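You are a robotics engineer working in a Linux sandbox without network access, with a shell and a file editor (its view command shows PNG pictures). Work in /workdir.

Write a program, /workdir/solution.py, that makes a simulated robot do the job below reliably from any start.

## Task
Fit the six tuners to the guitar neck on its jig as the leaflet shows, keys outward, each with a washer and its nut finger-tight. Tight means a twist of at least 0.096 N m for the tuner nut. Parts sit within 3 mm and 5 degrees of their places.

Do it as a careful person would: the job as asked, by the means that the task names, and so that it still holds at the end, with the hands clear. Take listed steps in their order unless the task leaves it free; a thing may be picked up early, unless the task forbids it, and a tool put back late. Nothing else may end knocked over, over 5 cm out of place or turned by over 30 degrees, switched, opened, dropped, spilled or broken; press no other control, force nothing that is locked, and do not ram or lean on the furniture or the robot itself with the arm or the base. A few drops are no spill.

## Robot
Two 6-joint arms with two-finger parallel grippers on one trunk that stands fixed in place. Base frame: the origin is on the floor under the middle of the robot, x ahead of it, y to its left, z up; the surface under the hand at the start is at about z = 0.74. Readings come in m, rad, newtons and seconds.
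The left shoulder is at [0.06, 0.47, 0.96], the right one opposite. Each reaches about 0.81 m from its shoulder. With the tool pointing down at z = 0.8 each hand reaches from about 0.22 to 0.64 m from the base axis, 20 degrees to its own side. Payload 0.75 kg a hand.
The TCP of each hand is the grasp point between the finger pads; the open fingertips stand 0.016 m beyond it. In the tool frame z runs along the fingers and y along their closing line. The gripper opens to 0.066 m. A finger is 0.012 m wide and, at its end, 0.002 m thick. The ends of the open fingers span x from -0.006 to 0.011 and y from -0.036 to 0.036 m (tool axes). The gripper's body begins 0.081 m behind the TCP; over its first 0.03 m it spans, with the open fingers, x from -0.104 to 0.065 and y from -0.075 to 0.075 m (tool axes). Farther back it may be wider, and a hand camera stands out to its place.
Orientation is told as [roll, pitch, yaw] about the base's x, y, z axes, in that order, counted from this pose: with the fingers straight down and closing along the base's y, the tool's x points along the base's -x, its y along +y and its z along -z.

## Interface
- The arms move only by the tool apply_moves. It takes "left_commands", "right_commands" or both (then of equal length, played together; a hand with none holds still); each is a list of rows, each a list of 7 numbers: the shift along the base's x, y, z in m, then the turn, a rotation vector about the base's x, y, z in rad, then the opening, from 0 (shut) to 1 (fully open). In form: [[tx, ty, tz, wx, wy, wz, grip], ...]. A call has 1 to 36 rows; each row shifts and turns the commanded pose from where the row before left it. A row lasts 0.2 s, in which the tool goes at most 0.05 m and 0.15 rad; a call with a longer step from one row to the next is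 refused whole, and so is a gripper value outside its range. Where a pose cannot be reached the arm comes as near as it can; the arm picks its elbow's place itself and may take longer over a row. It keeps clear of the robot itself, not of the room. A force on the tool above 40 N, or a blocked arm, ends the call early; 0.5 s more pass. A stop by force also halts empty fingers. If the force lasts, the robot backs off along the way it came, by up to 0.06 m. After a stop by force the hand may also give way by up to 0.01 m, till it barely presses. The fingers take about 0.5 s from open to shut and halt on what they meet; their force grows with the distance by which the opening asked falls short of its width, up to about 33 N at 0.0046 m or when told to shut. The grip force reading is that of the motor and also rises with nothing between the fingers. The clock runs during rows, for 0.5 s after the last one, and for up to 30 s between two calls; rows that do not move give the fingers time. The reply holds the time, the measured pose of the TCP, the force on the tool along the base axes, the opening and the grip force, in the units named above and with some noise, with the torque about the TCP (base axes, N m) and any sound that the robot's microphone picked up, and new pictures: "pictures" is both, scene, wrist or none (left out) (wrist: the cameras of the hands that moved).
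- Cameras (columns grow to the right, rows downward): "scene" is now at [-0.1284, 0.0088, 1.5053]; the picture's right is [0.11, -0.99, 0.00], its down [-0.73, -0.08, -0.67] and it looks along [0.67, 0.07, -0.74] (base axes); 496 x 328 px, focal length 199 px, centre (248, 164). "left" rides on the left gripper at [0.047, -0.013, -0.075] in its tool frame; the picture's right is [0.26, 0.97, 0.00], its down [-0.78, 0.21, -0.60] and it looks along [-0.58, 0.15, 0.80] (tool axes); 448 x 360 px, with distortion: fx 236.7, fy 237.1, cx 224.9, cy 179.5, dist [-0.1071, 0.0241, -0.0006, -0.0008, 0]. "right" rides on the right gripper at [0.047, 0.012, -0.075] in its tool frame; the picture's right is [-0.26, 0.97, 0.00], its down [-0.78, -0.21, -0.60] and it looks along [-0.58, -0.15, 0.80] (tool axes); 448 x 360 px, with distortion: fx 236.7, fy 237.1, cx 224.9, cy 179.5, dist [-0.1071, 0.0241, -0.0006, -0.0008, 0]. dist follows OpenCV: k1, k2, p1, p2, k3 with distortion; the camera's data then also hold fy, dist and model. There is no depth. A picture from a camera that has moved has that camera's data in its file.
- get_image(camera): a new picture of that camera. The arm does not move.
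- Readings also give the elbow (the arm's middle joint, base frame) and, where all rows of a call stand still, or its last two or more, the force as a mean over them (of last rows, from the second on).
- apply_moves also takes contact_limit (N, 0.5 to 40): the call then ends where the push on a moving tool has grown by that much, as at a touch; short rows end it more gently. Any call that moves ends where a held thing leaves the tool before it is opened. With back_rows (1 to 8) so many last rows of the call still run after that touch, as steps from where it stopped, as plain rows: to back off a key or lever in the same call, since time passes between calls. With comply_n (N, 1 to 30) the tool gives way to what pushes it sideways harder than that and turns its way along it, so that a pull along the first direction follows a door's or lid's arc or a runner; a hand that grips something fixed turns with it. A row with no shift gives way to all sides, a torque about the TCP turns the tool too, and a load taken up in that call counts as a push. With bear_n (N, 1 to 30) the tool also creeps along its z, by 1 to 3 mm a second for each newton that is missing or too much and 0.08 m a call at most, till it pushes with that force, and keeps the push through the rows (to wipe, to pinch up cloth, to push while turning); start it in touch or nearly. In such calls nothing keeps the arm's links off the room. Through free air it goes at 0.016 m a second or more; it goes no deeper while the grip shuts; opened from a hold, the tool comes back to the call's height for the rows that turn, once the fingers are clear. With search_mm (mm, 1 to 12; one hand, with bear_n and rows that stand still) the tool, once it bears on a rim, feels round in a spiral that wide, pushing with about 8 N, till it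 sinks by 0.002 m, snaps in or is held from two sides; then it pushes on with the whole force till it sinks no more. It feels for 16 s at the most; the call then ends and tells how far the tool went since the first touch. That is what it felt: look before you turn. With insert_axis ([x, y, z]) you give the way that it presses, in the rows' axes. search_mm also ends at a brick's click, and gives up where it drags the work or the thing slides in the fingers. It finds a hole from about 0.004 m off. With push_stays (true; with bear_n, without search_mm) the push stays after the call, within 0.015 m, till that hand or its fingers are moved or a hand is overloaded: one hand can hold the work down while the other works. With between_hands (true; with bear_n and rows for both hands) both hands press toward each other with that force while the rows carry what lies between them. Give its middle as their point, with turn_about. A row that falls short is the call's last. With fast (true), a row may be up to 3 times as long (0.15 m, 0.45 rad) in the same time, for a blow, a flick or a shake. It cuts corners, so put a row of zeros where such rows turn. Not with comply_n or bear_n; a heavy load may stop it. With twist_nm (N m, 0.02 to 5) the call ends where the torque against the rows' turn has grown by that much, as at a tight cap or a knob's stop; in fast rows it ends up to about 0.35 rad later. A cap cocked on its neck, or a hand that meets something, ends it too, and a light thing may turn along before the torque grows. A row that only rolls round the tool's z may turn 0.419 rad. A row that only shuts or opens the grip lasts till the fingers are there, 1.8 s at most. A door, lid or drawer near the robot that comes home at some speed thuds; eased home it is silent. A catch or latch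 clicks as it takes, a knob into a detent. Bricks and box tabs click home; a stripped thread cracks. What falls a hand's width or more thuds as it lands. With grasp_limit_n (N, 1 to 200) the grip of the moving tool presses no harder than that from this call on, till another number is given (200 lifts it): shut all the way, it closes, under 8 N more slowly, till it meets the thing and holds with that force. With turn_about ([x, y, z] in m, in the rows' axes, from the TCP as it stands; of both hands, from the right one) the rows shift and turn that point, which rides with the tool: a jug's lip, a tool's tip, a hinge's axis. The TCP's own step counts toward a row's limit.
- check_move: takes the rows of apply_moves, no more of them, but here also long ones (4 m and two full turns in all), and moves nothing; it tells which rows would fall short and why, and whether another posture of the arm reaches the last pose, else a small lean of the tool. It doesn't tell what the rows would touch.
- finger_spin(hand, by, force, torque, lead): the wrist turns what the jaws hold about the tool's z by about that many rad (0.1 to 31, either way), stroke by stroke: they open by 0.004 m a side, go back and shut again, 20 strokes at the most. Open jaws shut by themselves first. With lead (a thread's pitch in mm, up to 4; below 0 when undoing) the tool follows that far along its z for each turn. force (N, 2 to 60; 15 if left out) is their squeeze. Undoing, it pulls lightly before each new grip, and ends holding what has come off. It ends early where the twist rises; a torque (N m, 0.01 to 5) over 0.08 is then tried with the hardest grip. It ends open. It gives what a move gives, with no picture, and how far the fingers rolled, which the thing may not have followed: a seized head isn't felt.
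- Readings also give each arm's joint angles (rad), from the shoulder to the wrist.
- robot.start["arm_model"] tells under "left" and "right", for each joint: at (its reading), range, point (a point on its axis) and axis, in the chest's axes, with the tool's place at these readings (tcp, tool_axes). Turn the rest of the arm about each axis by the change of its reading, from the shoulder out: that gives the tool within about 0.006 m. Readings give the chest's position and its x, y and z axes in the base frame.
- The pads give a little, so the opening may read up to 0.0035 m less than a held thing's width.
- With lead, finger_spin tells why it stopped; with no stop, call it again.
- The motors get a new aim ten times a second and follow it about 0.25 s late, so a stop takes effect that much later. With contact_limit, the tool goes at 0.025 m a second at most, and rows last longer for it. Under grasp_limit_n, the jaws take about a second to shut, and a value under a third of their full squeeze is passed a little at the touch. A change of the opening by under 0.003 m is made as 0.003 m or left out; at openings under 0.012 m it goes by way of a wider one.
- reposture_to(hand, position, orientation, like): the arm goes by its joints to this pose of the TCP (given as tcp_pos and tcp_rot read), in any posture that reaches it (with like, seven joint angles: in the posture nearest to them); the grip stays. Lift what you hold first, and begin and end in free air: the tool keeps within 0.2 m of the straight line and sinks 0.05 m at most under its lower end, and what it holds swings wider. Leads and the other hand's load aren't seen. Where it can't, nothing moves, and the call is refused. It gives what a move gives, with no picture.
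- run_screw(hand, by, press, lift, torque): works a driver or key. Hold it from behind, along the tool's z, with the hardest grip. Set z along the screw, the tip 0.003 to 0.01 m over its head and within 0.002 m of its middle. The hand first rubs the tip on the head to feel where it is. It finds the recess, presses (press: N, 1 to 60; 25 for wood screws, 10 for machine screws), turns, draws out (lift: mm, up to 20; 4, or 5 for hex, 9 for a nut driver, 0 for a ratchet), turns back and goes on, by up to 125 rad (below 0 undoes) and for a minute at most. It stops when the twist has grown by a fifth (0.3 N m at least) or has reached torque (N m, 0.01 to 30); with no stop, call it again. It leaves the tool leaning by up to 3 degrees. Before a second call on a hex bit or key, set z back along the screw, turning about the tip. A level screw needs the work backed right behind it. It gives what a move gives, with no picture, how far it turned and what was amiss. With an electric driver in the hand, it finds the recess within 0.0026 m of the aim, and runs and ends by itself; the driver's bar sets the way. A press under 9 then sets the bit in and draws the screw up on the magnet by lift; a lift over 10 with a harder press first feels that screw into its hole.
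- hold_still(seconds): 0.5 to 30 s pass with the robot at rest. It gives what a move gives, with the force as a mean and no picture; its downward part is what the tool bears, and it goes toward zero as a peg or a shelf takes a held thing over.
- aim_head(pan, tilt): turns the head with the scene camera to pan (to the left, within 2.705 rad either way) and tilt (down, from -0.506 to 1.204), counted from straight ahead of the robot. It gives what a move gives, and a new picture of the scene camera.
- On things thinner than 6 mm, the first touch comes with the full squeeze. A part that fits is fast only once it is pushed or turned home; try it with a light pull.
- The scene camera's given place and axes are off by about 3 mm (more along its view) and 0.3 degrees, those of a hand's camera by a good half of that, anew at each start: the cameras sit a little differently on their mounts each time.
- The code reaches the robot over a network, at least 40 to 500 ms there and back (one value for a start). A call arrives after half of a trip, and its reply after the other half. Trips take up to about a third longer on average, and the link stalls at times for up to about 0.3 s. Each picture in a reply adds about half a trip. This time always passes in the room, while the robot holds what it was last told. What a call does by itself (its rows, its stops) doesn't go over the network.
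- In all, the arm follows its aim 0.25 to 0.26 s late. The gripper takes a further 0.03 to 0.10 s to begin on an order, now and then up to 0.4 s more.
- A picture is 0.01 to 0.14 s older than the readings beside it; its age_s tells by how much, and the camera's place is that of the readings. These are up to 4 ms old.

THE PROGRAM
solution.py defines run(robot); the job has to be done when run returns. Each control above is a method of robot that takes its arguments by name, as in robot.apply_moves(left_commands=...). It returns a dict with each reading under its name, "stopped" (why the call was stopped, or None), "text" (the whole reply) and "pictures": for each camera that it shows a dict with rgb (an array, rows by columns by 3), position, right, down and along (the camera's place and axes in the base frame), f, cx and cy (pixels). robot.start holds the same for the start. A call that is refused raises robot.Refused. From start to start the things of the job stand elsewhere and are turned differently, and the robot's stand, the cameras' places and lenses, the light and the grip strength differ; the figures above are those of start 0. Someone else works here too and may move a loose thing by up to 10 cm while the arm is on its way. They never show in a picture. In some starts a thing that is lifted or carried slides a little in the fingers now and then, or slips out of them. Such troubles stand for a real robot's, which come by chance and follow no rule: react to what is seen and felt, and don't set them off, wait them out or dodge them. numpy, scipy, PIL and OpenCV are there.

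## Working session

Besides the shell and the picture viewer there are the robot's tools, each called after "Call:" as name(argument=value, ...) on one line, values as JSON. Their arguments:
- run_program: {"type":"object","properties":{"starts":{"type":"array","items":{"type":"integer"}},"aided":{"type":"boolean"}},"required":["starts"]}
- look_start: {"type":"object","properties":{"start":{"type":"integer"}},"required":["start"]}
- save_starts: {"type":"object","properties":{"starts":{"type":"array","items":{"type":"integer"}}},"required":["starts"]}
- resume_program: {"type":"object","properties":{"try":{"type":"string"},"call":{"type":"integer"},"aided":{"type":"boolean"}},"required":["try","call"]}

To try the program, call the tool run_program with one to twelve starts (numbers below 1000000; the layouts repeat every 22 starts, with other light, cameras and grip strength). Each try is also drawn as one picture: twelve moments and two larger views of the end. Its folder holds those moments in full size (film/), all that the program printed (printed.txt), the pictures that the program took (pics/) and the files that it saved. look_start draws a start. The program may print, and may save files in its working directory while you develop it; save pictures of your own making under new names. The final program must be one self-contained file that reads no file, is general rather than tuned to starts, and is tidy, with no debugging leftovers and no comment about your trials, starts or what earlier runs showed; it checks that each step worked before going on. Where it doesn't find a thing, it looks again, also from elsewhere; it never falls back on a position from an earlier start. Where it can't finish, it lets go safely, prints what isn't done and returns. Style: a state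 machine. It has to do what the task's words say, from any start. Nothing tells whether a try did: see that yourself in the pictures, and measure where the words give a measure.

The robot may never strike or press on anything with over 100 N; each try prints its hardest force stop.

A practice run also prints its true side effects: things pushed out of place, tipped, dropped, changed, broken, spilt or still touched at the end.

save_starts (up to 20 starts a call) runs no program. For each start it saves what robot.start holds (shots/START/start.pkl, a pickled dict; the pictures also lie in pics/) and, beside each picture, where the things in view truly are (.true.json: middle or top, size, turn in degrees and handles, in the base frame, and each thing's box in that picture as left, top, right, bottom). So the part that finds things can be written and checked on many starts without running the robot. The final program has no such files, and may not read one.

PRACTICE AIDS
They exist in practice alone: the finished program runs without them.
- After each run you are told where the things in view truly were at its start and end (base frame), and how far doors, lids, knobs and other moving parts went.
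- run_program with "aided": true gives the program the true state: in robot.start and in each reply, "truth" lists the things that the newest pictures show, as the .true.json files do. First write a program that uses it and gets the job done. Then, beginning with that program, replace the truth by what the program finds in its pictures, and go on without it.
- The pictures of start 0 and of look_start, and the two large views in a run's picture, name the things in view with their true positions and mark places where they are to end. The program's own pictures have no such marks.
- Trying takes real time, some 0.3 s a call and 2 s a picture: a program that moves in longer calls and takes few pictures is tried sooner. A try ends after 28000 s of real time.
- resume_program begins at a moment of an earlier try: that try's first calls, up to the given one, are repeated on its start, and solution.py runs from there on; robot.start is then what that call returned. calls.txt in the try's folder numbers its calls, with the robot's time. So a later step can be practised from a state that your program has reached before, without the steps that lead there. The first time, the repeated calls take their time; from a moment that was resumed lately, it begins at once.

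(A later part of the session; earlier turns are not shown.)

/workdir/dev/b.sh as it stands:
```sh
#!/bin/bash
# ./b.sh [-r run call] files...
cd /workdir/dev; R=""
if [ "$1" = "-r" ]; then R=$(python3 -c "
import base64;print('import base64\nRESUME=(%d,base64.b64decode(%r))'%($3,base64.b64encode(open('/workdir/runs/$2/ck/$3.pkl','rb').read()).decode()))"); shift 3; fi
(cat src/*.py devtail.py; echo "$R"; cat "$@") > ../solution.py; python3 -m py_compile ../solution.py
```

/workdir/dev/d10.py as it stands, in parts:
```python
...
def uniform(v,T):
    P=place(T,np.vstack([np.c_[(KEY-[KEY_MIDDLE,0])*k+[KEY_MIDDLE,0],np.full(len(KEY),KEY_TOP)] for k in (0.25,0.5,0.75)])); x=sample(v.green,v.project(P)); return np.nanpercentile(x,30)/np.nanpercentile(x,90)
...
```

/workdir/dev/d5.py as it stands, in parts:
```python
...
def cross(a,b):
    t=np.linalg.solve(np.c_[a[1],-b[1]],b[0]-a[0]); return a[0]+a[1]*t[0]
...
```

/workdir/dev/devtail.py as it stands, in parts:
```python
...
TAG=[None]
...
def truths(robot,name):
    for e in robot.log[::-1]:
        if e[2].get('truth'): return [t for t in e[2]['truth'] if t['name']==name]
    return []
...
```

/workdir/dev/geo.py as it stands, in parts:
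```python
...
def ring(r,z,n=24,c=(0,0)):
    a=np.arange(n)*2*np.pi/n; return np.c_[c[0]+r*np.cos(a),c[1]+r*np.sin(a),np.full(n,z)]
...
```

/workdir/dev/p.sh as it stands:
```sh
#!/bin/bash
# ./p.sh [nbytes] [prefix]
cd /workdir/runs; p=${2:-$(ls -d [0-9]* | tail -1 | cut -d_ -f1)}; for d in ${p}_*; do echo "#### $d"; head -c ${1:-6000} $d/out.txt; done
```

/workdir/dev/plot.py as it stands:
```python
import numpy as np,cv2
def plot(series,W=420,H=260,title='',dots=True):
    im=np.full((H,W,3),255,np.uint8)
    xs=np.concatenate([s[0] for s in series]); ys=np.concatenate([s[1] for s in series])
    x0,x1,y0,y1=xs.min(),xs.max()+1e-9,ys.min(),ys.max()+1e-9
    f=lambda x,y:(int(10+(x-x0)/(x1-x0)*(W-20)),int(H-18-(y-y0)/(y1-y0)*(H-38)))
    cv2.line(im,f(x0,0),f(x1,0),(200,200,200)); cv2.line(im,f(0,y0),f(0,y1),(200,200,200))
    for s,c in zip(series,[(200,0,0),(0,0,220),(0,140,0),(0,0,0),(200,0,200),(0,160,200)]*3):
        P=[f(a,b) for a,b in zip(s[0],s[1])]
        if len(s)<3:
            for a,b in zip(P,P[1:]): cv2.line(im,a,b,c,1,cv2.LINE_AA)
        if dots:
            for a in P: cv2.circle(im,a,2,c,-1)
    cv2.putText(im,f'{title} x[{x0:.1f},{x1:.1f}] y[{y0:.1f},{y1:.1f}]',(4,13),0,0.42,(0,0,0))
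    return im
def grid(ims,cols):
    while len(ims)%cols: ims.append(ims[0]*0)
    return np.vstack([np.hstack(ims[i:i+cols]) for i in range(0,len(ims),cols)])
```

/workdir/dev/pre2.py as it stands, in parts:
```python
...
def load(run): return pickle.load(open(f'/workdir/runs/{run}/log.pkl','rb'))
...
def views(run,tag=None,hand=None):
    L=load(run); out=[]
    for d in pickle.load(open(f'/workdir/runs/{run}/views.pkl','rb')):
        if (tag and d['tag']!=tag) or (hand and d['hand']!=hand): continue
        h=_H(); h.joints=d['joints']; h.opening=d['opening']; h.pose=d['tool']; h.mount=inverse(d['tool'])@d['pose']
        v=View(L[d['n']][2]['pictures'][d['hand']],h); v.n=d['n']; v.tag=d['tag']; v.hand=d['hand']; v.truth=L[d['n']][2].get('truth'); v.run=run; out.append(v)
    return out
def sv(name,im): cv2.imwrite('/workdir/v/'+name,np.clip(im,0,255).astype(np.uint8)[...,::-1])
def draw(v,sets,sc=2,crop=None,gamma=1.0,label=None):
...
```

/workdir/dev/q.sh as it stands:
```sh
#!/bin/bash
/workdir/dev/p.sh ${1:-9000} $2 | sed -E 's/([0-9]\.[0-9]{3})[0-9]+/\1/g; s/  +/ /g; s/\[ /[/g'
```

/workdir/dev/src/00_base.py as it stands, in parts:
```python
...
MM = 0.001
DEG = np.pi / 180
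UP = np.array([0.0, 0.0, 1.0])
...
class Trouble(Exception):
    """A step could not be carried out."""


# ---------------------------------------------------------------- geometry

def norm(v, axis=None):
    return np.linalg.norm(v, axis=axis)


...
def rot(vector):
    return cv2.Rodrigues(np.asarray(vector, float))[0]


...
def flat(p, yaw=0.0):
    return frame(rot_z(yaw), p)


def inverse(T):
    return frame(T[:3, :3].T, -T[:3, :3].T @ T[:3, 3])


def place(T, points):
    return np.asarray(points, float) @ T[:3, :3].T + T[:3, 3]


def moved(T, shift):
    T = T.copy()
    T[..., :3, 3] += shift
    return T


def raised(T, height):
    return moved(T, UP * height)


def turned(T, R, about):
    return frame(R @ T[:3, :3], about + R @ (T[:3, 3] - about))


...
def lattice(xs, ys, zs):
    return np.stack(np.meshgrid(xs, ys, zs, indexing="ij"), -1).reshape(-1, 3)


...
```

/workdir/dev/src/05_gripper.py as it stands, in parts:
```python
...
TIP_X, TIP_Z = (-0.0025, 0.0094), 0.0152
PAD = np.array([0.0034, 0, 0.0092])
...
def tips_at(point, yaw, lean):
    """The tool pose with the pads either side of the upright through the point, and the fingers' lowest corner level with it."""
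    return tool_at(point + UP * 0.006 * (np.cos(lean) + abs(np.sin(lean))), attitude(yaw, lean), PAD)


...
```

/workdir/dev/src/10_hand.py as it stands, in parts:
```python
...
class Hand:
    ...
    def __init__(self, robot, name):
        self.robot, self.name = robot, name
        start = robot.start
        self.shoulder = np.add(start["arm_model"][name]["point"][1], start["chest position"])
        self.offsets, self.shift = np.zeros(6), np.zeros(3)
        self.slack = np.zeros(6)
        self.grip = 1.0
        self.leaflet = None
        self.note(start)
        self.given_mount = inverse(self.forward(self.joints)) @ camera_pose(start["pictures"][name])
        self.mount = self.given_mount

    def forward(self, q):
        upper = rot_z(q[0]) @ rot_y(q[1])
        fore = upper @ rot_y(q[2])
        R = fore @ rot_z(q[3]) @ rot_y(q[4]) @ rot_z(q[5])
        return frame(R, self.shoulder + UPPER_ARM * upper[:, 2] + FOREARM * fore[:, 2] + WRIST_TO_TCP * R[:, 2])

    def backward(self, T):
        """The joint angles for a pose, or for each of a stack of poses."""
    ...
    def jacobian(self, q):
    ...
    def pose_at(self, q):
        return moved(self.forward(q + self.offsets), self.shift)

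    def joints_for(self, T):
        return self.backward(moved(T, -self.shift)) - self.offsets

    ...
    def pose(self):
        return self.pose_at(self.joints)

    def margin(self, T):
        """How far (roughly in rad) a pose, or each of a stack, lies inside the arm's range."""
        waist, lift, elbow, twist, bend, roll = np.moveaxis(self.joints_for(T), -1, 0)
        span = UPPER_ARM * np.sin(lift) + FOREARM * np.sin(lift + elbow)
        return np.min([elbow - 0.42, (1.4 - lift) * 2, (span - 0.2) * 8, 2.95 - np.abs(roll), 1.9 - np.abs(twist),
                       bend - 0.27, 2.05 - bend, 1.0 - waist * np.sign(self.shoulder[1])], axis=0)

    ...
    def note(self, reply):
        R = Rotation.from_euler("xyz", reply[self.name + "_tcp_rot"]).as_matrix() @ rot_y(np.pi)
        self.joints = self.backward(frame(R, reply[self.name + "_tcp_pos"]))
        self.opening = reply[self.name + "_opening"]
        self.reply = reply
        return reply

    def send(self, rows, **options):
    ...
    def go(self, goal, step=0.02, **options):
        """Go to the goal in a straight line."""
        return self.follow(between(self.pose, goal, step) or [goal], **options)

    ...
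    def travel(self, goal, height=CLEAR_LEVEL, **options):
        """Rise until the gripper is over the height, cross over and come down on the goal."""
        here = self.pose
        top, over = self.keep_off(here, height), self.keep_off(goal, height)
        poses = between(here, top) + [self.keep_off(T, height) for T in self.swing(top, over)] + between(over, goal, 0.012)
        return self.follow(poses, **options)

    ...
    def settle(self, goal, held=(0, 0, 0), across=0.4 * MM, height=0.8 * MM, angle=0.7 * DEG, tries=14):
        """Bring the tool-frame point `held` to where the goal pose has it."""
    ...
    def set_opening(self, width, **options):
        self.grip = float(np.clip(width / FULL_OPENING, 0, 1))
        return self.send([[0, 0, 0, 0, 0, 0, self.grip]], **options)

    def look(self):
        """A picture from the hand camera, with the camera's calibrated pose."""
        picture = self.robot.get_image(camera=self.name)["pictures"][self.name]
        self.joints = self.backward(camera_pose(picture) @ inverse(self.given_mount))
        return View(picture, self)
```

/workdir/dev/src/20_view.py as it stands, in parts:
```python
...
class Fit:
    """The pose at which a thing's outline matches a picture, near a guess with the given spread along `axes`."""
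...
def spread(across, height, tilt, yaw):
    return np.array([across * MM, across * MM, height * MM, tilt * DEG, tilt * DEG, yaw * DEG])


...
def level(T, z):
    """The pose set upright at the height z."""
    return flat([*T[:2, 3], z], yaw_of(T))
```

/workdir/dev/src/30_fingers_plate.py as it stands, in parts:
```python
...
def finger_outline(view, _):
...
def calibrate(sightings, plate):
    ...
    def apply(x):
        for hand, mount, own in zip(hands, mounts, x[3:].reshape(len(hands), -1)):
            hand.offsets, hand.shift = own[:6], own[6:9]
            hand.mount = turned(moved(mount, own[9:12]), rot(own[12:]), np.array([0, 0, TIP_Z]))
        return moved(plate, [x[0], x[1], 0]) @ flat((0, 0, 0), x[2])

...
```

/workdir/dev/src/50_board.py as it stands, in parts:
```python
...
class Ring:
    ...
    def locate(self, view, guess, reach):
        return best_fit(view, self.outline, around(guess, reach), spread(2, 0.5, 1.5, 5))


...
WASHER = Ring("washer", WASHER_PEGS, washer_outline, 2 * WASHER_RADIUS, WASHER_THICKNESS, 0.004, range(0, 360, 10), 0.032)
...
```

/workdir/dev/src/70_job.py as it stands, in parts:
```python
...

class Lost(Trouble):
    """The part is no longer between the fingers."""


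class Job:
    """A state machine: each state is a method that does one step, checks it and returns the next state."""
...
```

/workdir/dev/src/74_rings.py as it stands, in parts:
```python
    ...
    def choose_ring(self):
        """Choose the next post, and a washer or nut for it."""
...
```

View /workdir/v/t.png

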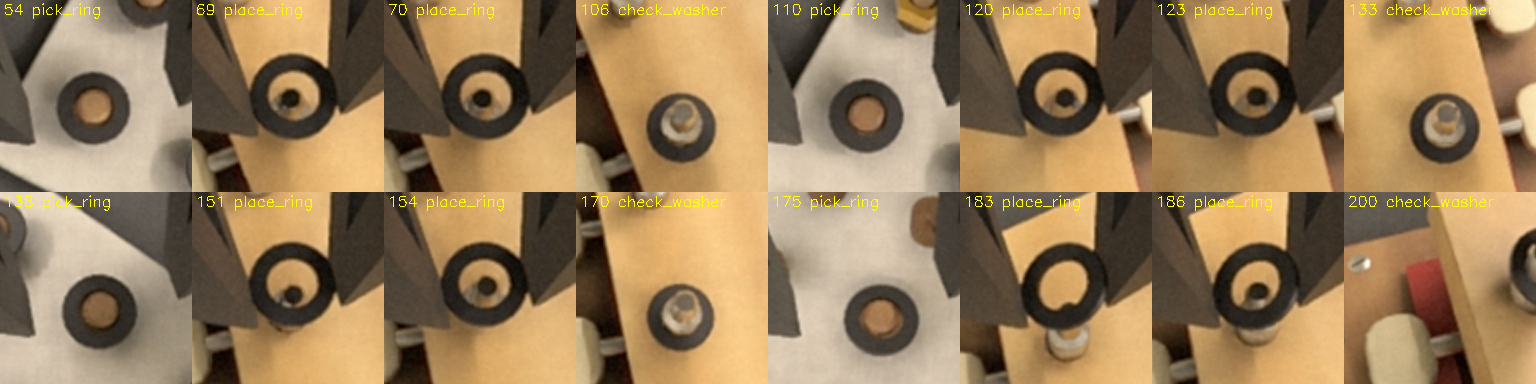

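```bash
cd /workdir/dev && cat > lg.py <<'E'
from pre2 import *
import sys
run,a,b=sys.argv[1],int(sys.argv[2]),int(sys.argv[3]); hand=sys.argv[4] if len(sys.argv)>4 else 'right'; name=sys.argv[5] if len(sys.argv)>5 else None
L=load(run); base=len(open(f'/workdir/runs/{run}/calls.txt').read().strip().split('\n'))-(len(L)-1)
for i in range(a,b+1):
    if not 0<=i-base<len(L): continue
    n,k,o=L[i-base]
    if 'time' not in o or hand+'_tcp_pos' not in o: print(i,n); continue
    rows=k.get(hand+'_commands'); p=np.array(o[hand+'_tcp_pos'])
    print(i,n[:5],len(rows) if rows else '',np.sum(rows,0)[:3]*1e3 if rows else '', 'g%.2f'%rows[-1][6] if rows else '','p',p*1e3,'op %.1f'%(o[hand+'_opening']*1e3),o[hand+'_grasp_force'],o[hand+'_ft_force'],[(t['centre'],t['tilt']) for t in o.get('truth',[]) if name and name in t['name'] and norm(t['centre']-p)<0.04])
E
python3 lg.py 033_start7 472 498 right washer; python3 - <<'E'
from pre2 import *
V=[v for v in views('033_start7') if v.n in (175,183,186,200)]
sv('t.png',grid([draw(v,[],4,(place(v.tool,[0,0,0.018]),60 if v.n<200 else 60),0.6) for v in V[:3]]+[cv2.resize(draw(V[3],[],1,None,0.7),(480,480))],4))
E
```

```text
472 apply 36 [-23.2  34.  -70.3] g0.45 p [ 455.2 -238.5  804.3] op 30.7 0.0 [2.5, 1.4, 3.8] []
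473 apply 1 [  0.1   0.  -10.3] g0.45 p [ 455.5 -238.2  793.8] op 30.7 0.0 [2.0, 0.1, 3.4] [([0.455, -0.242, 0.761], 0)]
474 get_image
475 apply 3 [  4.8  -6.7 -17.1] g0.45 p [ 457.5 -243.4  775.5] op 30.7 0.0 [0.8, 2.7, 3.5] [([0.421, -0.238, 0.761], 0), ([0.455, -0.242, 0.761], 0)]
476 apply 1 [2.2 8.8 2.6] g0.45 p [ 456.2 -241.8  773.7] op 30.7 0.0 [-9.1, -6.3, 2.8] [([0.421, -0.238, 0.761], 0), ([0.455, -0.242, 0.761], 0)]
477 apply 1 [ 3.  -2.3  0.7] g0.45 p [ 458.  -240.7  773.9] op 30.7 0.0 [-9.5, -5.3, 2.3] [([0.421, -0.238, 0.761], 0), ([0.455, -0.242, 0.761], 0)]
478 apply 1 [0. 0. 0.] g0.00 p [ 459.2 -240.3  774.2] op 16.4 12.4 [-7.9, -4.0, 3.0] [([0.422, -0.238, 0.761], 0), ([0.456, -0.242, 0.764], 20)]
479 apply 4 [ 3.2  2.  24.6] g0.00 p [ 458.1 -240.2  786.6] op 16.1 12.7 [-2.3, -0.2, -5.4] [([0.455, -0.242, 0.776], 20)]
480 apply 28 [-50.6 160.6  18.6] g0.00 p [418.7 -76.4 819.9] op 16.1 12.8 [2.3, 1.8, 3.5] [([0.42, -0.072, 0.809], 21)]
481 apply 1 [-1.  -0.9 -1.2] g0.00 p [418.3 -77.1 818.4] op 16.1 12.9 [2.3, 2.1, 3.9] [([0.419, -0.073, 0.807], 21)]
482 get_image
483 apply 1 [ 1.9  4.8 -2.6] g0.00 p [416.2 -77.3 811. ] op 16.1 12.4 [-9.1, -11.3, 0.7] [([0.417, -0.073, 0.8], 21)]
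484 apply 1 [ 5.9 -2.4  0.9] g0.00 p [417.8 -75.6 811.2] op 16.1 12.3 [-10.7, -11.0, 1.8] [([0.419, -0.071, 0.8], 21)]
485 get_image
486 apply 1 [ -4.5  -0.6 -11.9] g0.00 p [418.9 -74.7 805.3] op 16.1 12.8 [2.5, 1.2, 3.3] [([0.42, -0.07, 0.794], 21)]
487 apply 1 [ 2.1 -3.1 -2.3] g0.00 p [418.8 -76.2 803.5] op 8.1 12.2 [-1.1, -1.4, -0.3] [([0.416, -0.072, 0.789], 21)]
488 apply 1 [ 1.4 -3.2 -1.5] g0.00 p [418.9 -76.2 803.4] op 7.4 18.6 [6.4, 7.3, 3.1] [([0.415, -0.072, 0.789], 17)]
489 apply 1 [-0.4 -0.1 -2.6] g0.00 p [419.  -76.2 803.4] op 7.4 18.6 [4.9, 6.2, 7.0] [([0.415, -0.072, 0.789], 17)]
490 apply 1 [-0.4  0.  -2.3] g0.00 p [419.2 -76.1 803.4] op 7.7 18.9 [5.4, 6.5, 7.5] [([0.416, -0.072, 0.789], 16)]
491 apply 1 [-0.6  0.  -1.6] g0.00 p [419.2 -76.2 803.3] op 7.7 18.8 [5.1, 7.5, 8.1] [([0.416, -0.072, 0.788], 15)]
492 apply 1 [-0.5 -0.1 -1.8] g0.00 p [419.3 -76.2 803.3] op 7.7 18.7 [4.6, 4.6, 10.0] [([0.416, -0.072, 0.788], 15)]
493 apply 1 [-0.7  0.3 -1.5] g0.00 p [419.3 -76.2 803.3] op 7.7 18.4 [5.3, 5.5, 10.3] [([0.416, -0.072, 0.788], 15)]
494 apply 1 [-0.1 -0.4 -1.4] g0.00 p [419.6 -75.9 803.2] op 7.7 18.5 [3.1, 3.7, 11.8] [([0.416, -0.072, 0.788], 15)]
495 apply 1 [-0.1 -0.4 -0.7] g0.00 p [419.7 -75.7 803.2] op 7.7 18.3 [3.0, 3.0, 13.3] [([0.416, -0.072, 0.788], 14)]
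496 apply 1 [0. 0. 0.] g0.39 p [426.8 -76.3 803.7] op 25.4 0.1 [5.8, 5.2, 8.1] [([0.415, -0.072, 0.788], 14)]
497 apply 3 [ 3.7  4.5 40.6] g0.39 p [421.9 -79.2 814.3] op 25.1 0.0 [5.3, 6.4, -8.7] [([0.41, -0.075, 0.799], 15)]
498 apply 1 [0. 0. 0.] g0.68 p [427.8 -80.  819.9] op 44.3 0.1 [8.1, 6.8, -7.8] [([0.407, -0.076, 0.804], 15)]
```

View /workdir/v/t.png

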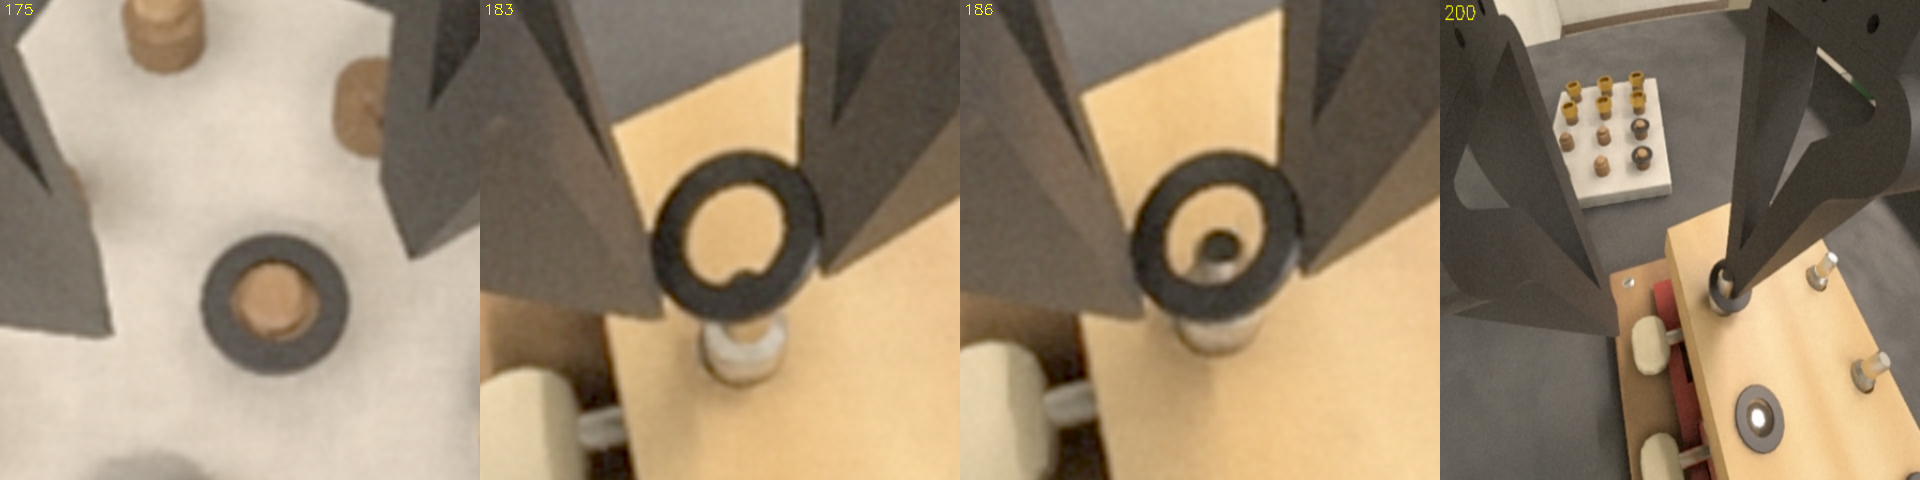

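```bash
cd /workdir/dev && cat > r3.py <<'E'
from pre2 import *
V=views('033_start7'); ims=[]
for v in V:
    if v.n in (52,54,69,106,110,120,133,151,170,175):
        T=v.tool; v.hidden[:]=0
        fs=[Fit(v,finger_outline,T@flat(s*MM),spread(2,2,0.15,0.15),(4,3,2,1.5)) for s in lattice([0],[-1,0,1],[0])]
        f=max(fs,key=lambda f:f.count); print(v.n,v.tag,'op %.1f'%(v.opening*1e3),f.count,'%.2f'%f.share,(inverse(T)@f.pose)[:3,3]*1e3)
        ims.append(draw(v,[place(T,finger_outline(v,T)[0].points)],3,(place(v.tool,[0,0,0.008]),80),0.6))
sv('t.png',grid(ims[1:9],4))
for run in ['022_start0','022_start11','022_start13','022_start15','022_start18','022_start19','022_start2','023_start7']:
  out=[]
  for h in ('left','right'):
    V=views(run,None,h); V=[v for v in V if v.tag not in('calibrate_arms',) and v.opening>0.06][:4]; r=[]
    for v in V:
        T=v.tool; v.hidden[:]=0
        f=max([Fit(v,finger_outline,T@flat(s*MM),spread(2,2,0.15,0.15),(4,3,2,1.5)) for s in lattice([0],[-1,0,1],[0])],key=lambda f:f.count); r.append((inverse(T)@f.pose)[:3,3]*1e3)
    out.append(np.median(r,0) if r else None)
  print(run,out)
E
python3 r3.py
```

```text
52 choose_ring op 66.0 34 0.61 [ 0.4  -0.77  0.06]
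54 pick_ring op 30.1 35 0.62 [ 0.15 -0.71  0.23]
69 place_ring op 17.0 38 0.68 [ 0.19 -0.75 -0.11]
106 check_washer op 45.0 42 0.75 [ 0.43 -0.72 -0.21]
110 pick_ring op 30.1 39 0.70 [ 0.33 -0.69 -0.21]
120 place_ring op 17.0 44 0.79 [ 0.01 -0.76  0.41]
133 check_washer op 45.0 53 0.95 [ 0.19 -0.72  0.24]
151 place_ring op 17.0 42 0.75 [ 0.47 -0.7  -0.65]
170 check_washer op 45.3 43 0.77 [ 0.21 -0.75  0.14]
175 pick_ring op 30.7 51 0.91 [ 0.29 -0.7  -0.08]
022_start0 [None, None]
022_start11 [array([ 0.46, -0.17,  0.34]), array([-0.15, -0.33,  0.14])]
022_start13 [array([-0.2 , -0.17,  0.09]), array([-0.07,  0.34,  0.17])]
022_start15 [array([-0.15, -0.61,  0.23]), array([-0.11,  0.11, -0.01])]
022_start18 [array([0.63, 0.18, 0.35]), array([ 0.07, -0.51,  0.04])]
022_start19 [array([-0.05,  0.87, -0.1 ]), array([0.47, 0.52, 0.31])]
022_start2 [array([0.92, 0.45, 0.16]), array([-0.02, -0.11,  0.08])]
023_start7 [None, array([ 0.36, -0.71, -0.06])]
```

View /workdir/v/t.png

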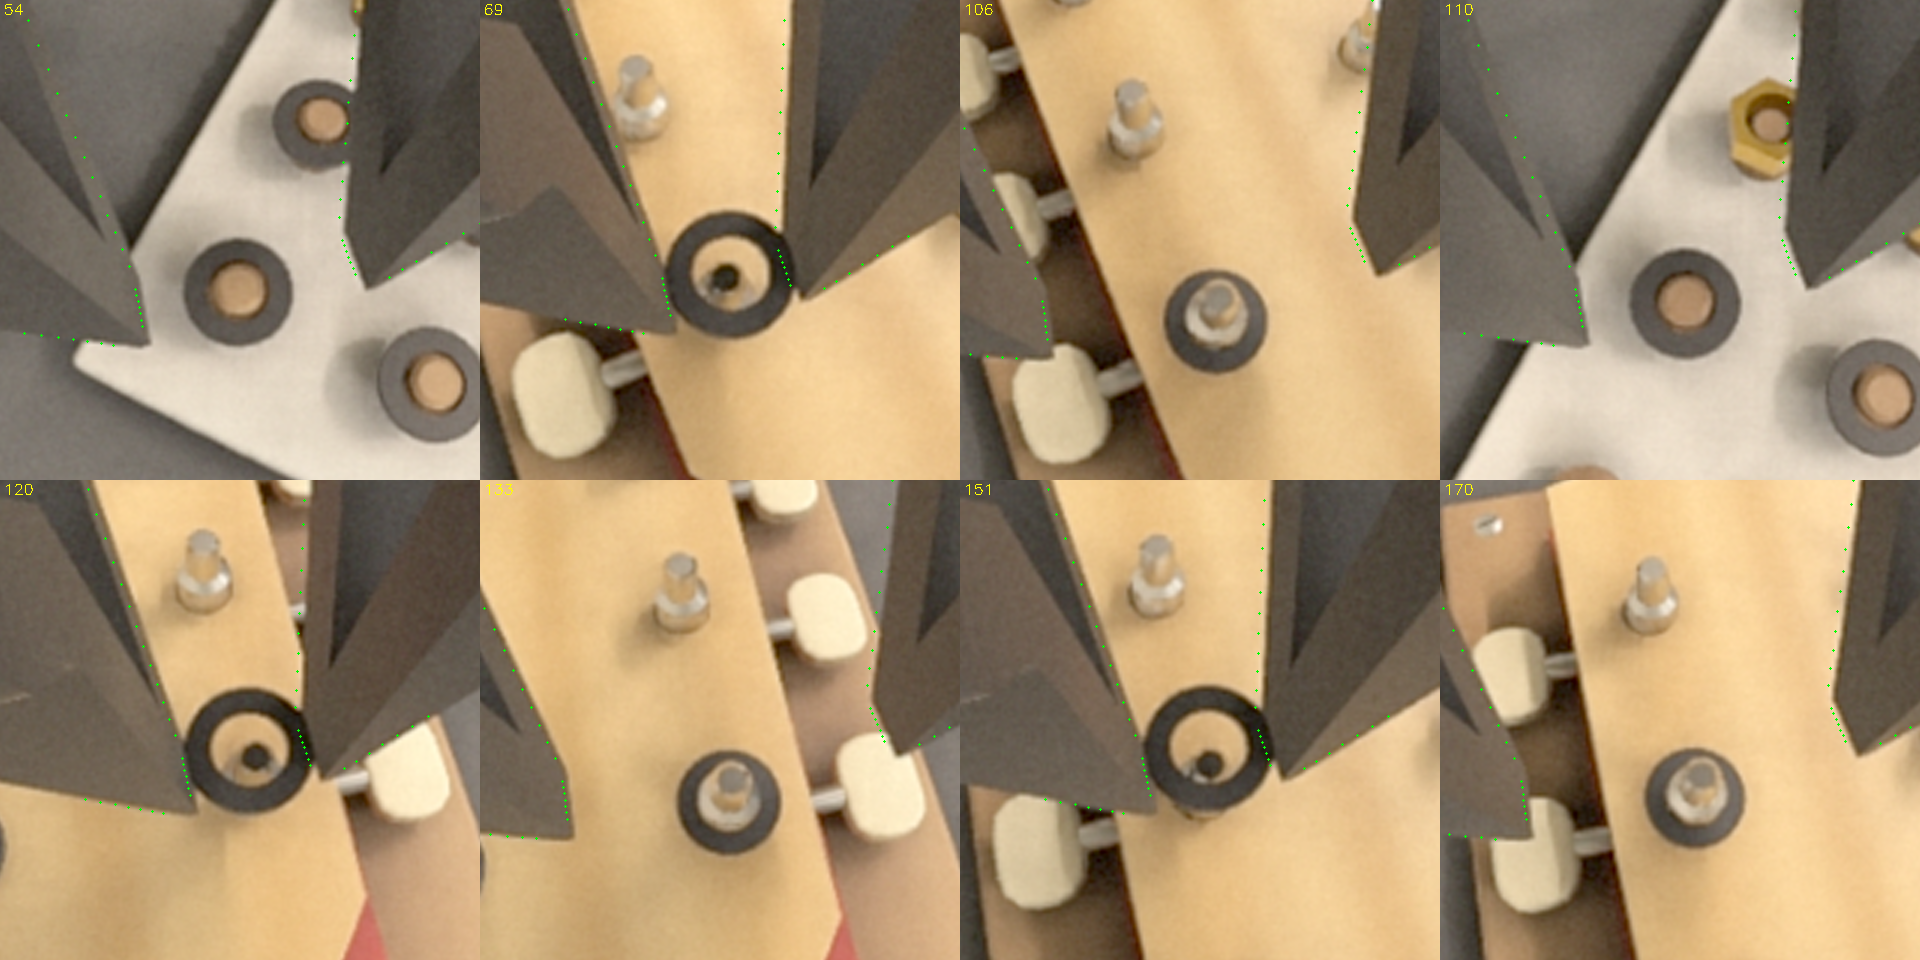

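```bash
cd /workdir/dev && python3 - <<'E'
def sub(f,a,b):
    s=open(f).read(); assert a in s,(f,a); open(f,'w').write(s.replace(a,b))
sub('src/10_hand.py','self.offsets, self.shift = np.zeros(6), np.zeros(3)','self.offsets, self.shift, self.tip = np.zeros(6), np.zeros(3), np.zeros(3)')
sub('src/10_hand.py','return moved(self.forward(q + self.offsets), self.shift)','return moved(self.forward(q + self.offsets), self.shift) @ flat(self.tip)')
sub('src/10_hand.py','return self.backward(moved(T, -self.shift)) - self.offsets','return self.backward(moved(T @ flat(-self.tip), -self.shift)) - self.offsets')
sub('src/10_hand.py','''                self.slack = np.zeros(6)
                break
''','''                self.slack = np.zeros(6)
                if "left the tool" in reply["stopped"]:
                    raise Lost("a part slipped out of the fingers")
                break
''')
sub('src/30_fingers_plate.py','''            hand.offsets, hand.shift = own[:6], own[6:9]
            hand.mount = turned(moved(mount, own[9:12]), rot(own[12:]), np.array([0, 0, TIP_Z]))''','''            hand.offsets, hand.shift, hand.tip = own[:6], own[6:9], own[9:12]
            hand.mount = turned(mount, rot(own[12:]), np.array([0, 0, TIP_Z]))''')
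sub('src/70_job.py','''class Lost(Trouble):
    """The part is no longer between the fingers."""


''','')
sub('src/00_base.py','''    """A step could not be carried out."""
''','''    """A step could not be carried out."""


class Lost(Trouble):
    """The part is no longer between the fingers."""
''')
E
cat > w8.py <<'E'
@dev
def run(job,name):
    room,hand,robot=job.room,job.right,job.robot
    for h,t in ((job.left,[0,0,0]),(job.right,[0.36,-0.71,0])):
        h.tip=np.array(t)*MM; h.mount=flat(-h.tip)@h.mount
    job.choose_ring(); ring=job.ring; rng=np.random.default_rng(0)
    def tw(): return [(t['centre'][2],t['tilt']) for t in truths(robot,'fibre washer') if norm(t['centre'][:2]-ring[:2,3])<0.012]
    for lean,yaw in ((0,33),(12,-57),(24,-57),(-22,33),(-42,60)):
      for depth in (4,5.5):
        G=lambda r: tips_at(r[:3,3]-UP*depth*MM,yaw*DEG,lean*DEG)
        hand.grip=0.03/0.066; hand.travel(raised(G(ring),0.016)) if depth==4 else hand.go(raised(G(ring),0.016))
        fit=WASHER.locate(hand.look(),ring,3.1*MM); ring=level(fit.pose,ring[2,3]); hand.go(raised(G(ring),0.002),0.007); out=[]
        for limit in (6,14,6,14,6,14):
            goal=G(ring)@flat([rng.uniform(-1,1)*MM,rng.uniform(-1,1)*MM,0])
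            hand.settle(goal,PAD,across=0.5*MM,height=0.6*MM,angle=1.5*DEG)
            hand.set_opening(0,grasp_limit_n=limit); a=tw(); o=hand.opening
            if limit==6: hand.set_opening(0,grasp_limit_n=13); hand.note(robot.hold_still(seconds=0.5))
            out.append('%d:%s/%s %.1f e%s'%(limit,a[0][1] if a else '?',tw()[0][1] if tw() else '?',o*1e3,(place(inverse(hand.pose),place(G(ring),PAD))-PAD).round(4)*1e3))
            if limit==14 and len(out)==2: TAG[0]='closed'; hand.look(); TAG[0]=None
            hand.set_opening(0.03)
        print(lean,depth,'margin %.2f'%hand.margin(G(ring)),*out,sep=' | ')
E
./b.sh -r 033_start7 469 w8.py && echo ok
```

```text
ok
```

Call:
resume_program(try="033_start7", call=469, aided=true)

```text
start 7: the program ran to its end; ended at 1190 s after 515 calls; force stops 0; side effects: none; picture: runs/034_start7/film.png
truly, at the start (base frame, m): guitar neck middle [0.248, 0.327, 0.754], turned -87.0 degrees; tuner middle [0.549, -0.098, 0.762], turned -51.0 degrees; fibre washer middle [0.427, -0.203, 0.761], turned -97.0 degrees; tuner middle [0.401, -0.385, 0.762], turned 83.0 degrees; fibre washer middle [0.461, -0.207, 0.761], turned -97.0 degrees; tuner middle [0.337, -0.317, 0.762], turned -59.0 degrees; fibre washer middle [0.495, -0.211, 0.761], turned -97.0 degrees; tuner middle [0.335, -0.176, 0.762], turned 41.0 degrees; fibre washer middle [0.423, -0.237, 0.761], turned -97.0 degrees; tuner middle [0.64, -0.169, 0.762], turned 9.0 degrees; fibre washer middle [0.457, -0.241, 0.761], turned -97.0 degrees; tuner middle [0.282, -0.406, 0.762], turned -30.0 degrees; tuner nut middle [0.419, -0.271, 0.763], turned -97.0 degrees; tuner nut middle [0.453, -0.275, 0.763], turned -97.0 degrees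; tuner nut middle [0.487, -0.278, 0.763], turned -97.0 degrees; tuner nut middle [0.415, -0.304, 0.763], turned -97.0 degrees
truly, at the end (base frame, m): guitar neck middle [0.395, 0.196, 0.778], turned -90.0 degrees; tuner middle [0.354, -0.034, 0.774], turned -90.0 degrees; fibre washer middle [0.426, -0.203, 0.761], turned -97.0 degrees; tuner middle [0.354, 0.004, 0.774], turned -90.0 degrees; fibre washer middle [0.421, -0.236, 0.761], turned -101.0 degrees; tuner middle [0.354, -0.072, 0.774], turned -90.0 degrees; fibre washer middle [0.455, -0.239, 0.761], turned -97.0 degrees; tuner nut middle [0.418, -0.27, 0.763], turned -96.0 degrees; tuner nut middle [0.451, -0.274, 0.763], turned -96.0 degrees; tuner nut middle [0.484, -0.278, 0.763], turned -96.0 degrees; tuner nut middle [0.448, -0.307, 0.763], turned -96.0 degrees; tuner nut middle [0.481, -0.311, 0.763], turned -96.0 degrees; peg board middle [0.454, -0.257, 0.752], turned -97.0 degrees; tail block middle [0.358, 0.895, 0.76], turned 0.0 degrees; neck block middle [0.458, 0.89, 0.76], turned 0.0 degrees
```

```bash
cd /workdir/dev && ./q.sh 14000
```

```text
#### 034_start7
relocate 1.0 [-0.24 -0.13 -1. ] 0.017
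washer seat 4 [(15, 0.83), (19, 0.31), (24, 0.39), (45, 0.74), (45, 0.74), (22, 0.36)]
0 | 4 | margin 0.60 | 6:10/10 17.0 e[0.9 -0. -0.4] | 14:16/16 16.4 e[1.6 1.4 0.6] | 6:0/0 17.4 e[-1.9 -1.1 -1.9] | 14:0/0 17.0 e[-1.8 -0. -1.7] | 6:0/0 17.4 e[2.6 -0.4 2.2] | 14:1/1 17.0 e[-1.3 2.1 -0.8]
0 | 5.5 | margin 0.59 | 6:0/0 17.7 e[1.3 -0.2 -1. ] | 14:12/12 16.7 e[0.6 0.6 -0.2] | 6:3/3 17.4 e[-0.6 -0.1 0. ] | 14:4/4 17.0 e[2.1 0.8 0.6] | 6:2/2 17.7 e[3. 1.1 0.5] | 14:0/0 17.0 e[0.7 0.5 1.3]
12 | 4 | margin 0.65 | 6:2/2 17.4 e[0.2 1.5 -0.8] | 14:8/8 17.0 e[-1.4 -1.4 0.8] | 6:0/0 17.4 e[-0.5 -1.7 1. ] | 14:1/1 17.0 e[-0.8 0.3 -0.3] | 6:0/0 17.7 e[0.7 2.4 -2.4] | 14:0/0 17.0 e[0.4 -0. 0.5]
12 | 5.5 | margin 0.65 | 6:0/0 17.7 e[1.6 0.1 0.4] | 14:7/7 17.0 e[1. -0.7 0.8] | 6:0/0 17.7 e[0.4 1.7 -0.6] | 14:1/1 17.0 e[0.1 0.9 0.2] | 6:1/1 17.4 e[0.7 -2. -0.3] | 14:12/12 15.8 e[1. -1.3 0.4]
24 | 4 | margin 0.76 | 6:0/0 16.4 e[1.8 -1.7 0.2] | 14:2/2 16.1 e[-0. -0.4 1. ] | 6:9/9 16.1 e[-1.7 2.8 0.3] | 14:0/0 16.1 e[0.4 0.4 0.4] | 6:7/7 16.4 e[1.3 0.1 -0.2] | 14:1/1 16.1 e[0.5 2.6 -1.7]
24 | 5.5 | margin 0.75 | 6:1/1 16.4 e[0.6 2.2 -1. ] | 14:2/2 16.1 e[1.3 0.1 -0.1] | 6:1/1 16.4 e[2.3 -1.2 -0.4] | 14:2/2 16.1 e[0.6 0. -0.3] | 6:0/0 16.4 e[0.5 2.9 0.6] | 14:4/4 16.1 e[0. 0.5 -0.4]
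-22 | 4 | margin 0.01 | 6:8/8 16.1 e[2.3 -0.5 -0. ] | 14:1/1 16.1 e[0.7 -0.8 0.2] | 6:8/8 16.1 e[0.9 -0.6 0.2] | 14:6/6 15.8 e[-4.3 -0.1 -0.6] | 6:3/3 16.4 e[0. 0.8 0.6] | 14:13/13 15.8 e[-2.3 -0.4 -0.3]
-22 | 5.5 | margin -0.00 | 6:3/3 16.4 e[2.2 0.4 -0.3] | 14:7/7 16.4 e[-1. 0. 0.2] | 6:4/5 17.0 e[0.3 0.3 0.1] | 14:5/5 16.4 e[-1.3 -0.7 0.3] | 6:3/3 17.4 e[2.2 0.3 -0.1] | 14:3/3 16.1 e[-0.8 -1.7 0.3]
-42 | 4 | margin 0.08 | 6:0/0 16.4 e[-0.8 -0.5 0.6] | 14:4/4 15.8 e[0.7 0.8 -0.3] | 6:9/9 16.1 e[0.6 1.5 0.9] | 14:1/1 16.1 e[0.2 0.1 -0.1] | 6:1/1 16.4 e[-2.1 -0.6 -0.7] | 14:10/10 15.8 e[0.3 0.4 0.7]
-42 | 5.5 | margin 0.07 | 6:2/3 16.4 e[1.3 -0.6 0.5] | 14:7/7 16.1 e[-0.3 -0. -0.2] | 6:2/2 16.4 e[-0.1 2.4 0.5] | 14:1/1 16.1 e[-0.2 0.5 0.4] | 6:11/11 16.1 e[-0.6 2.9 0.6] | 14:0/0 16.1 e[-0.7 0.2 0.5]
```

```bash
cd /workdir/dev && cat > w9.py <<'E'
@dev
def run(job,name):
    room,hand,robot=job.room,job.right,job.robot
    rng=np.random.default_rng(0); rec=[]
    for p,lean,yaw in (([0.45,-0.24,0.83],0,33),([0.62,-0.2,0.83],-35,25)):
        T=tips_at(np.array(p),yaw*DEG,lean*DEG); hand.grip=0.45; hand.travel(T); print('margin',hand.margin(T))
        res={0:[],0.6:[],1.0:[]}
        for k in range(36):
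            if k%3==0: hand.go(raised(T,0.016)); hand.go(raised(T,0.002),0.007)
            goal=moved(T,rng.uniform(-1.5,1.5,3)*MM); n=robot.n
            ok=hand.settle(goal,PAD,across=0.5*MM,height=0.6*MM,angle=1.5*DEG)
            gain=(0,0.6,1.0)[(k+k//3)%3]
            q,J=hand.joints,hand.jacobian(hand.joints); to_point=J[:3]+np.cross(J[3:].T,hand.pose[:3,:3]@PAD).T
            ahead=to_point@hand.slack; step=np.round(-gain*ahead,4); p0=place(hand.pose,PAD); F=hand.reply['right_ft_force']; s0=hand.slack.copy()
            hand.send([[*step,0,0,0,hand.grip]]+[[0,0,0,0,0,0,hand.grip]]*6)
            hand.slack=hand.slack+np.linalg.inv(J)[:,:3]@step-(hand.joints-q)
            d=place(hand.pose,PAD)-p0; res[gain].append(d*1e3); rec.append((lean,gain,q,s0,F,hand.joints-q,ahead,d,robot.n))
        for g,r in res.items(): print(lean,g,'rms',np.sqrt(np.mean(np.square(r),0)),'max',np.abs(r).max(0))
    pickle.dump(rec,open('rec.pkl','wb'))
E
sed -i 's/^    room,hand,robot=job.room,job.right,job.robot$/&\n    for h in job.hands: h.tip=np.zeros(3)/' w9.py; ./b.sh -r 033_start7 469 w9.py && echo ok
```

```text
ok
```

Call:
resume_program(try="033_start7", call=469, aided=true)

```text
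start 7: the program ran to its end; ended at 1191 s after 530 calls; force stops 0; side effects: none; picture: runs/035_start7/film.png
truly, at the start (base frame, m): guitar neck middle [0.248, 0.327, 0.754], turned -87.0 degrees; tuner middle [0.549, -0.098, 0.762], turned -51.0 degrees; fibre washer middle [0.427, -0.203, 0.761], turned -97.0 degrees; tuner middle [0.401, -0.385, 0.762], turned 83.0 degrees; fibre washer middle [0.461, -0.207, 0.761], turned -97.0 degrees; tuner middle [0.337, -0.317, 0.762], turned -59.0 degrees; fibre washer middle [0.495, -0.211, 0.761], turned -97.0 degrees; tuner middle [0.335, -0.176, 0.762], turned 41.0 degrees; fibre washer middle [0.423, -0.237, 0.761], turned -97.0 degrees; tuner middle [0.64, -0.169, 0.762], turned 9.0 degrees; fibre washer middle [0.457, -0.241, 0.761], turned -97.0 degrees; tuner middle [0.282, -0.406, 0.762], turned -30.0 degrees; tuner nut middle [0.419, -0.271, 0.763], turned -97.0 degrees; tuner nut middle [0.453, -0.275, 0.763], turned -97.0 degrees; tuner nut middle [0.487, -0.278, 0.763], turned -97.0 degrees; tuner nut middle [0.415, -0.304, 0.763], turned -97.0 degrees
truly, at the end (base frame, m): guitar neck middle [0.395, 0.196, 0.778], turned -90.0 degrees; tuner middle [0.354, -0.034, 0.774], turned -90.0 degrees; tuner middle [0.354, 0.004, 0.774], turned -90.0 degrees; tuner middle [0.354, -0.072, 0.774], turned -90.0 degrees; peg board middle [0.453, -0.258, 0.752], turned -97.0 degrees; tuner leaflet middle [0.7, 0.165, 0.873], turned -85.0 degrees; tail block middle [0.358, 0.895, 0.76], turned 0.0 degrees; neck block middle [0.458, 0.89, 0.76], turned 0.0 degrees
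```

```bash
cd /workdir/dev && ./q.sh 14000; python3 - <<'E'
import pickle,numpy as np
np.set_printoptions(suppress=True,precision=1,linewidth=200)
R=pickle.load(open('/workdir/runs/035_start7/rec.pkl','rb'))
for r in R:
    if r[1]==0: print(r[0],'slack',r[3]*1e3,'dq',r[5]*1e3,'F',r[4],'d',r[7]*1e3)
E
```

```text
#### 035_start7
margin 0.770
0 0 rms [0.37 0.24 0.23] max [0.51 0.41 0.5 ]
0 0.6 rms [0.55 0.47 0.31] max [1.37 1.28 0.77]
0 1.0 rms [0.61 0.48 0.26] max [1.05 0.93 0.48]
margin 0.199
-35 0 rms [0.37 0.27 0.36] max [1.01 0.49 0.9 ]
-35 0.6 rms [0.75 0.52 0.72] max [1.85 1.28 1.59]
-35 1.0 rms [0.57 0.78 0.47] max [1.14 1.22 1.1 ]
0 slack [ 0.2  8.1 -6.3  1.7  1.   1.9] dq [-0.   0.5 -2.3  0.1  0.9 -0. ] F [-8.2, -5.5, 1.0] d [0.5 0.3 0.4]
0 slack [ 5.5 -9.6  5.8  1.1  0.1  4.7] dq [ 0.9 -1.1  1.6  0.  -0.6  1.9] F [10.0, 5.9, -3.2] d [-0.5  0.2  0.1]
0 slack [ -5.5 -11.    7.6  -1.1  -1.4  -4.3] dq [ 0.1 -0.7  1.7  0.  -0.9  0.1] F [7.9, 4.4, -1.5] d [-0.3 -0.1 -0.1]
0 slack [-0.3  8.4 -7.   1.8  1.3  0.8] dq [-0.3 -0.3 -0.2  0.2 -1.5 -0.5] F [-9.6, -5.4, 0.8] d [0.4 0.1 0.2]
0 slack [-3.7 -9.5  7.4 -0.2 -2.  -3.4] dq [-0.3 -0.8  3.3  0.1 -2.5 -0.4] F [8.8, 5.9, -1.8] d [-0.4 -0.4 -0.5]
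0 slack [-1.3  9.1 -7.1  0.1 -2.  -2.3] dq [-0.2  0.1 -0.9  0.2 -1.2 -0.4] F [-8.8, -5.1, -0.9] d [0.5 0.2 0.2]
0 slack [-2.7  9.6 -5.6 -1.8  0.3 -3.8] dq [-0.3 -0.2 -0.   0.2 -1.8  0.5] F [-9.9, -4.9, 2.0] d [0.4 0.1 0.1]
0 slack [ 2.4 -6.3  6.7  0.7 -1.3  0.8] dq [ 0.2 -0.5  0.8  0.  -0.3 -0.8] F [9.8, 5.2, -0.8] d [-0.2 -0.   0. ]
0 slack [ 5.6  8.8 -7.6 -1.7 -0.8  4.4] dq [ 1.3 -0.5  0.1 -2.1 -1.8  3.3] F [-6.1, -4.1, 0.9] d [0.2 0.4 0.2]
0 slack [ 0.8  9.8 -6.6  0.9  2.  -0.1] dq [ 0.   0.7 -2.  -0.   1.3  0.1] F [-10.3, -5.5, 0.6] d [0.3 0.2 0.2]
0 slack [-5.2  7.7 -7.   1.4 -1.5 -4. ] dq [-0.4 -0.2 -0.5  0.1 -0.3 -0.4] F [-6.3, -2.6, -0.2] d [0.3 0.  0.2]
0 slack [ 5.5  5.  -7.1 -0.   2.   4.1] dq [ 0.3  0.7 -1.9 -0.   1.3 -1.6] F [-7.9, -5.6, -0.8] d [0.2 0.3 0.2]
-35 slack [-5.6  4.3 -7.6  1.9  2.  -4.6] dq [-0.6  0.8 -2.7  0.6  1.9 -1. ] F [-11.0, -3.8, 0.5] d [ 0.5 -0.1  0.3]
-35 slack [-5.2  0.7  7.3  2.  -1.2 -4.8] dq [-0.5 -0.4  1.5  0.7 -1.1 -1. ] F [6.6, 4.6, 0.2] d [-0.1 -0.3 -0.2]
-35 slack [-5.8 -6.7 -5.8  2.   0.1 -4.8] dq [-0.3 -1.3 -0.1  0.3 -0.6 -0.5] F [-5.8, -1.2, -3.4] d [0.3 0.  0.9]
-35 slack [ 5.3  6.9 -7.4 -1.  -1.4  4.1] dq [ 0.4 -0.2  0.1 -0.5 -1.9  0.7] F [-10.2, -5.4, 0.6] d [0.2 0.3 0.3]
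-35 slack [-1.8 -7.2  7.6 -2.  -2.   2.3] dq [-0.2 -0.3  0.2  0.2  0.1 -0.3] F [8.2, 4.3, -2.0] d [ 0.  -0.1  0.1]
-35 slack [ 5.7 11.6 -7.5 -2.  -0.9  4.8] dq [ 0.3  0.6 -1.1 -0.4  0.5  0.5] F [-5.8, -3.9, 2.2] d [0.1 0.2 0. ]
-35 slack [ 2.5 11.6 -7.4  0.3  2.   1.2] dq [ 0.3  1.1 -2.5 -0.4  1.4  0.6] F [-11.9, -6.1, 1.7] d [0.3 0.3 0.1]
-35 slack [-5.5  6.3 -7.6  2.   2.  -4.8] dq [-1.7  1.  -3.4  1.7  1.4 -1.2] F [-10.6, -3.5, -0.2] d [ 1.  -0.5  0.5]
-35 slack [ 5.2 -5.3  6.8 -0.8 -1.8  2.7] dq [-0.2  0.8 -1.1  2.5  0.4 -4. ] F [7.3, 2.5, -1.7] d [ 0.1  0.2 -0.1]
-35 slack [ 3.9  8.4 -7.1 -2.   1.4  4.8] dq [ 0.1 -0.  -0.2  0.  -1.8  0. ] F [-10.3, -6.0, 0.9] d [0.3 0.2 0.3]
-35 slack [-5.3 -7.4  6.3  2.  -1.2 -4.6] dq [-0.4 -0.9  1.3  0.5 -0.4 -0.9] F [11.5, 6.5, -2.2] d [-0.1 -0.3  0.1]
-35 slack [-5.2 -1.3  7.   1.1 -0.8 -3.8] dq [-1.2  0.6 -0.6  5.8  2.  -6.2] F [6.9, 4.6, 0.1] d [-0.1 -0.3 -0.4]
```

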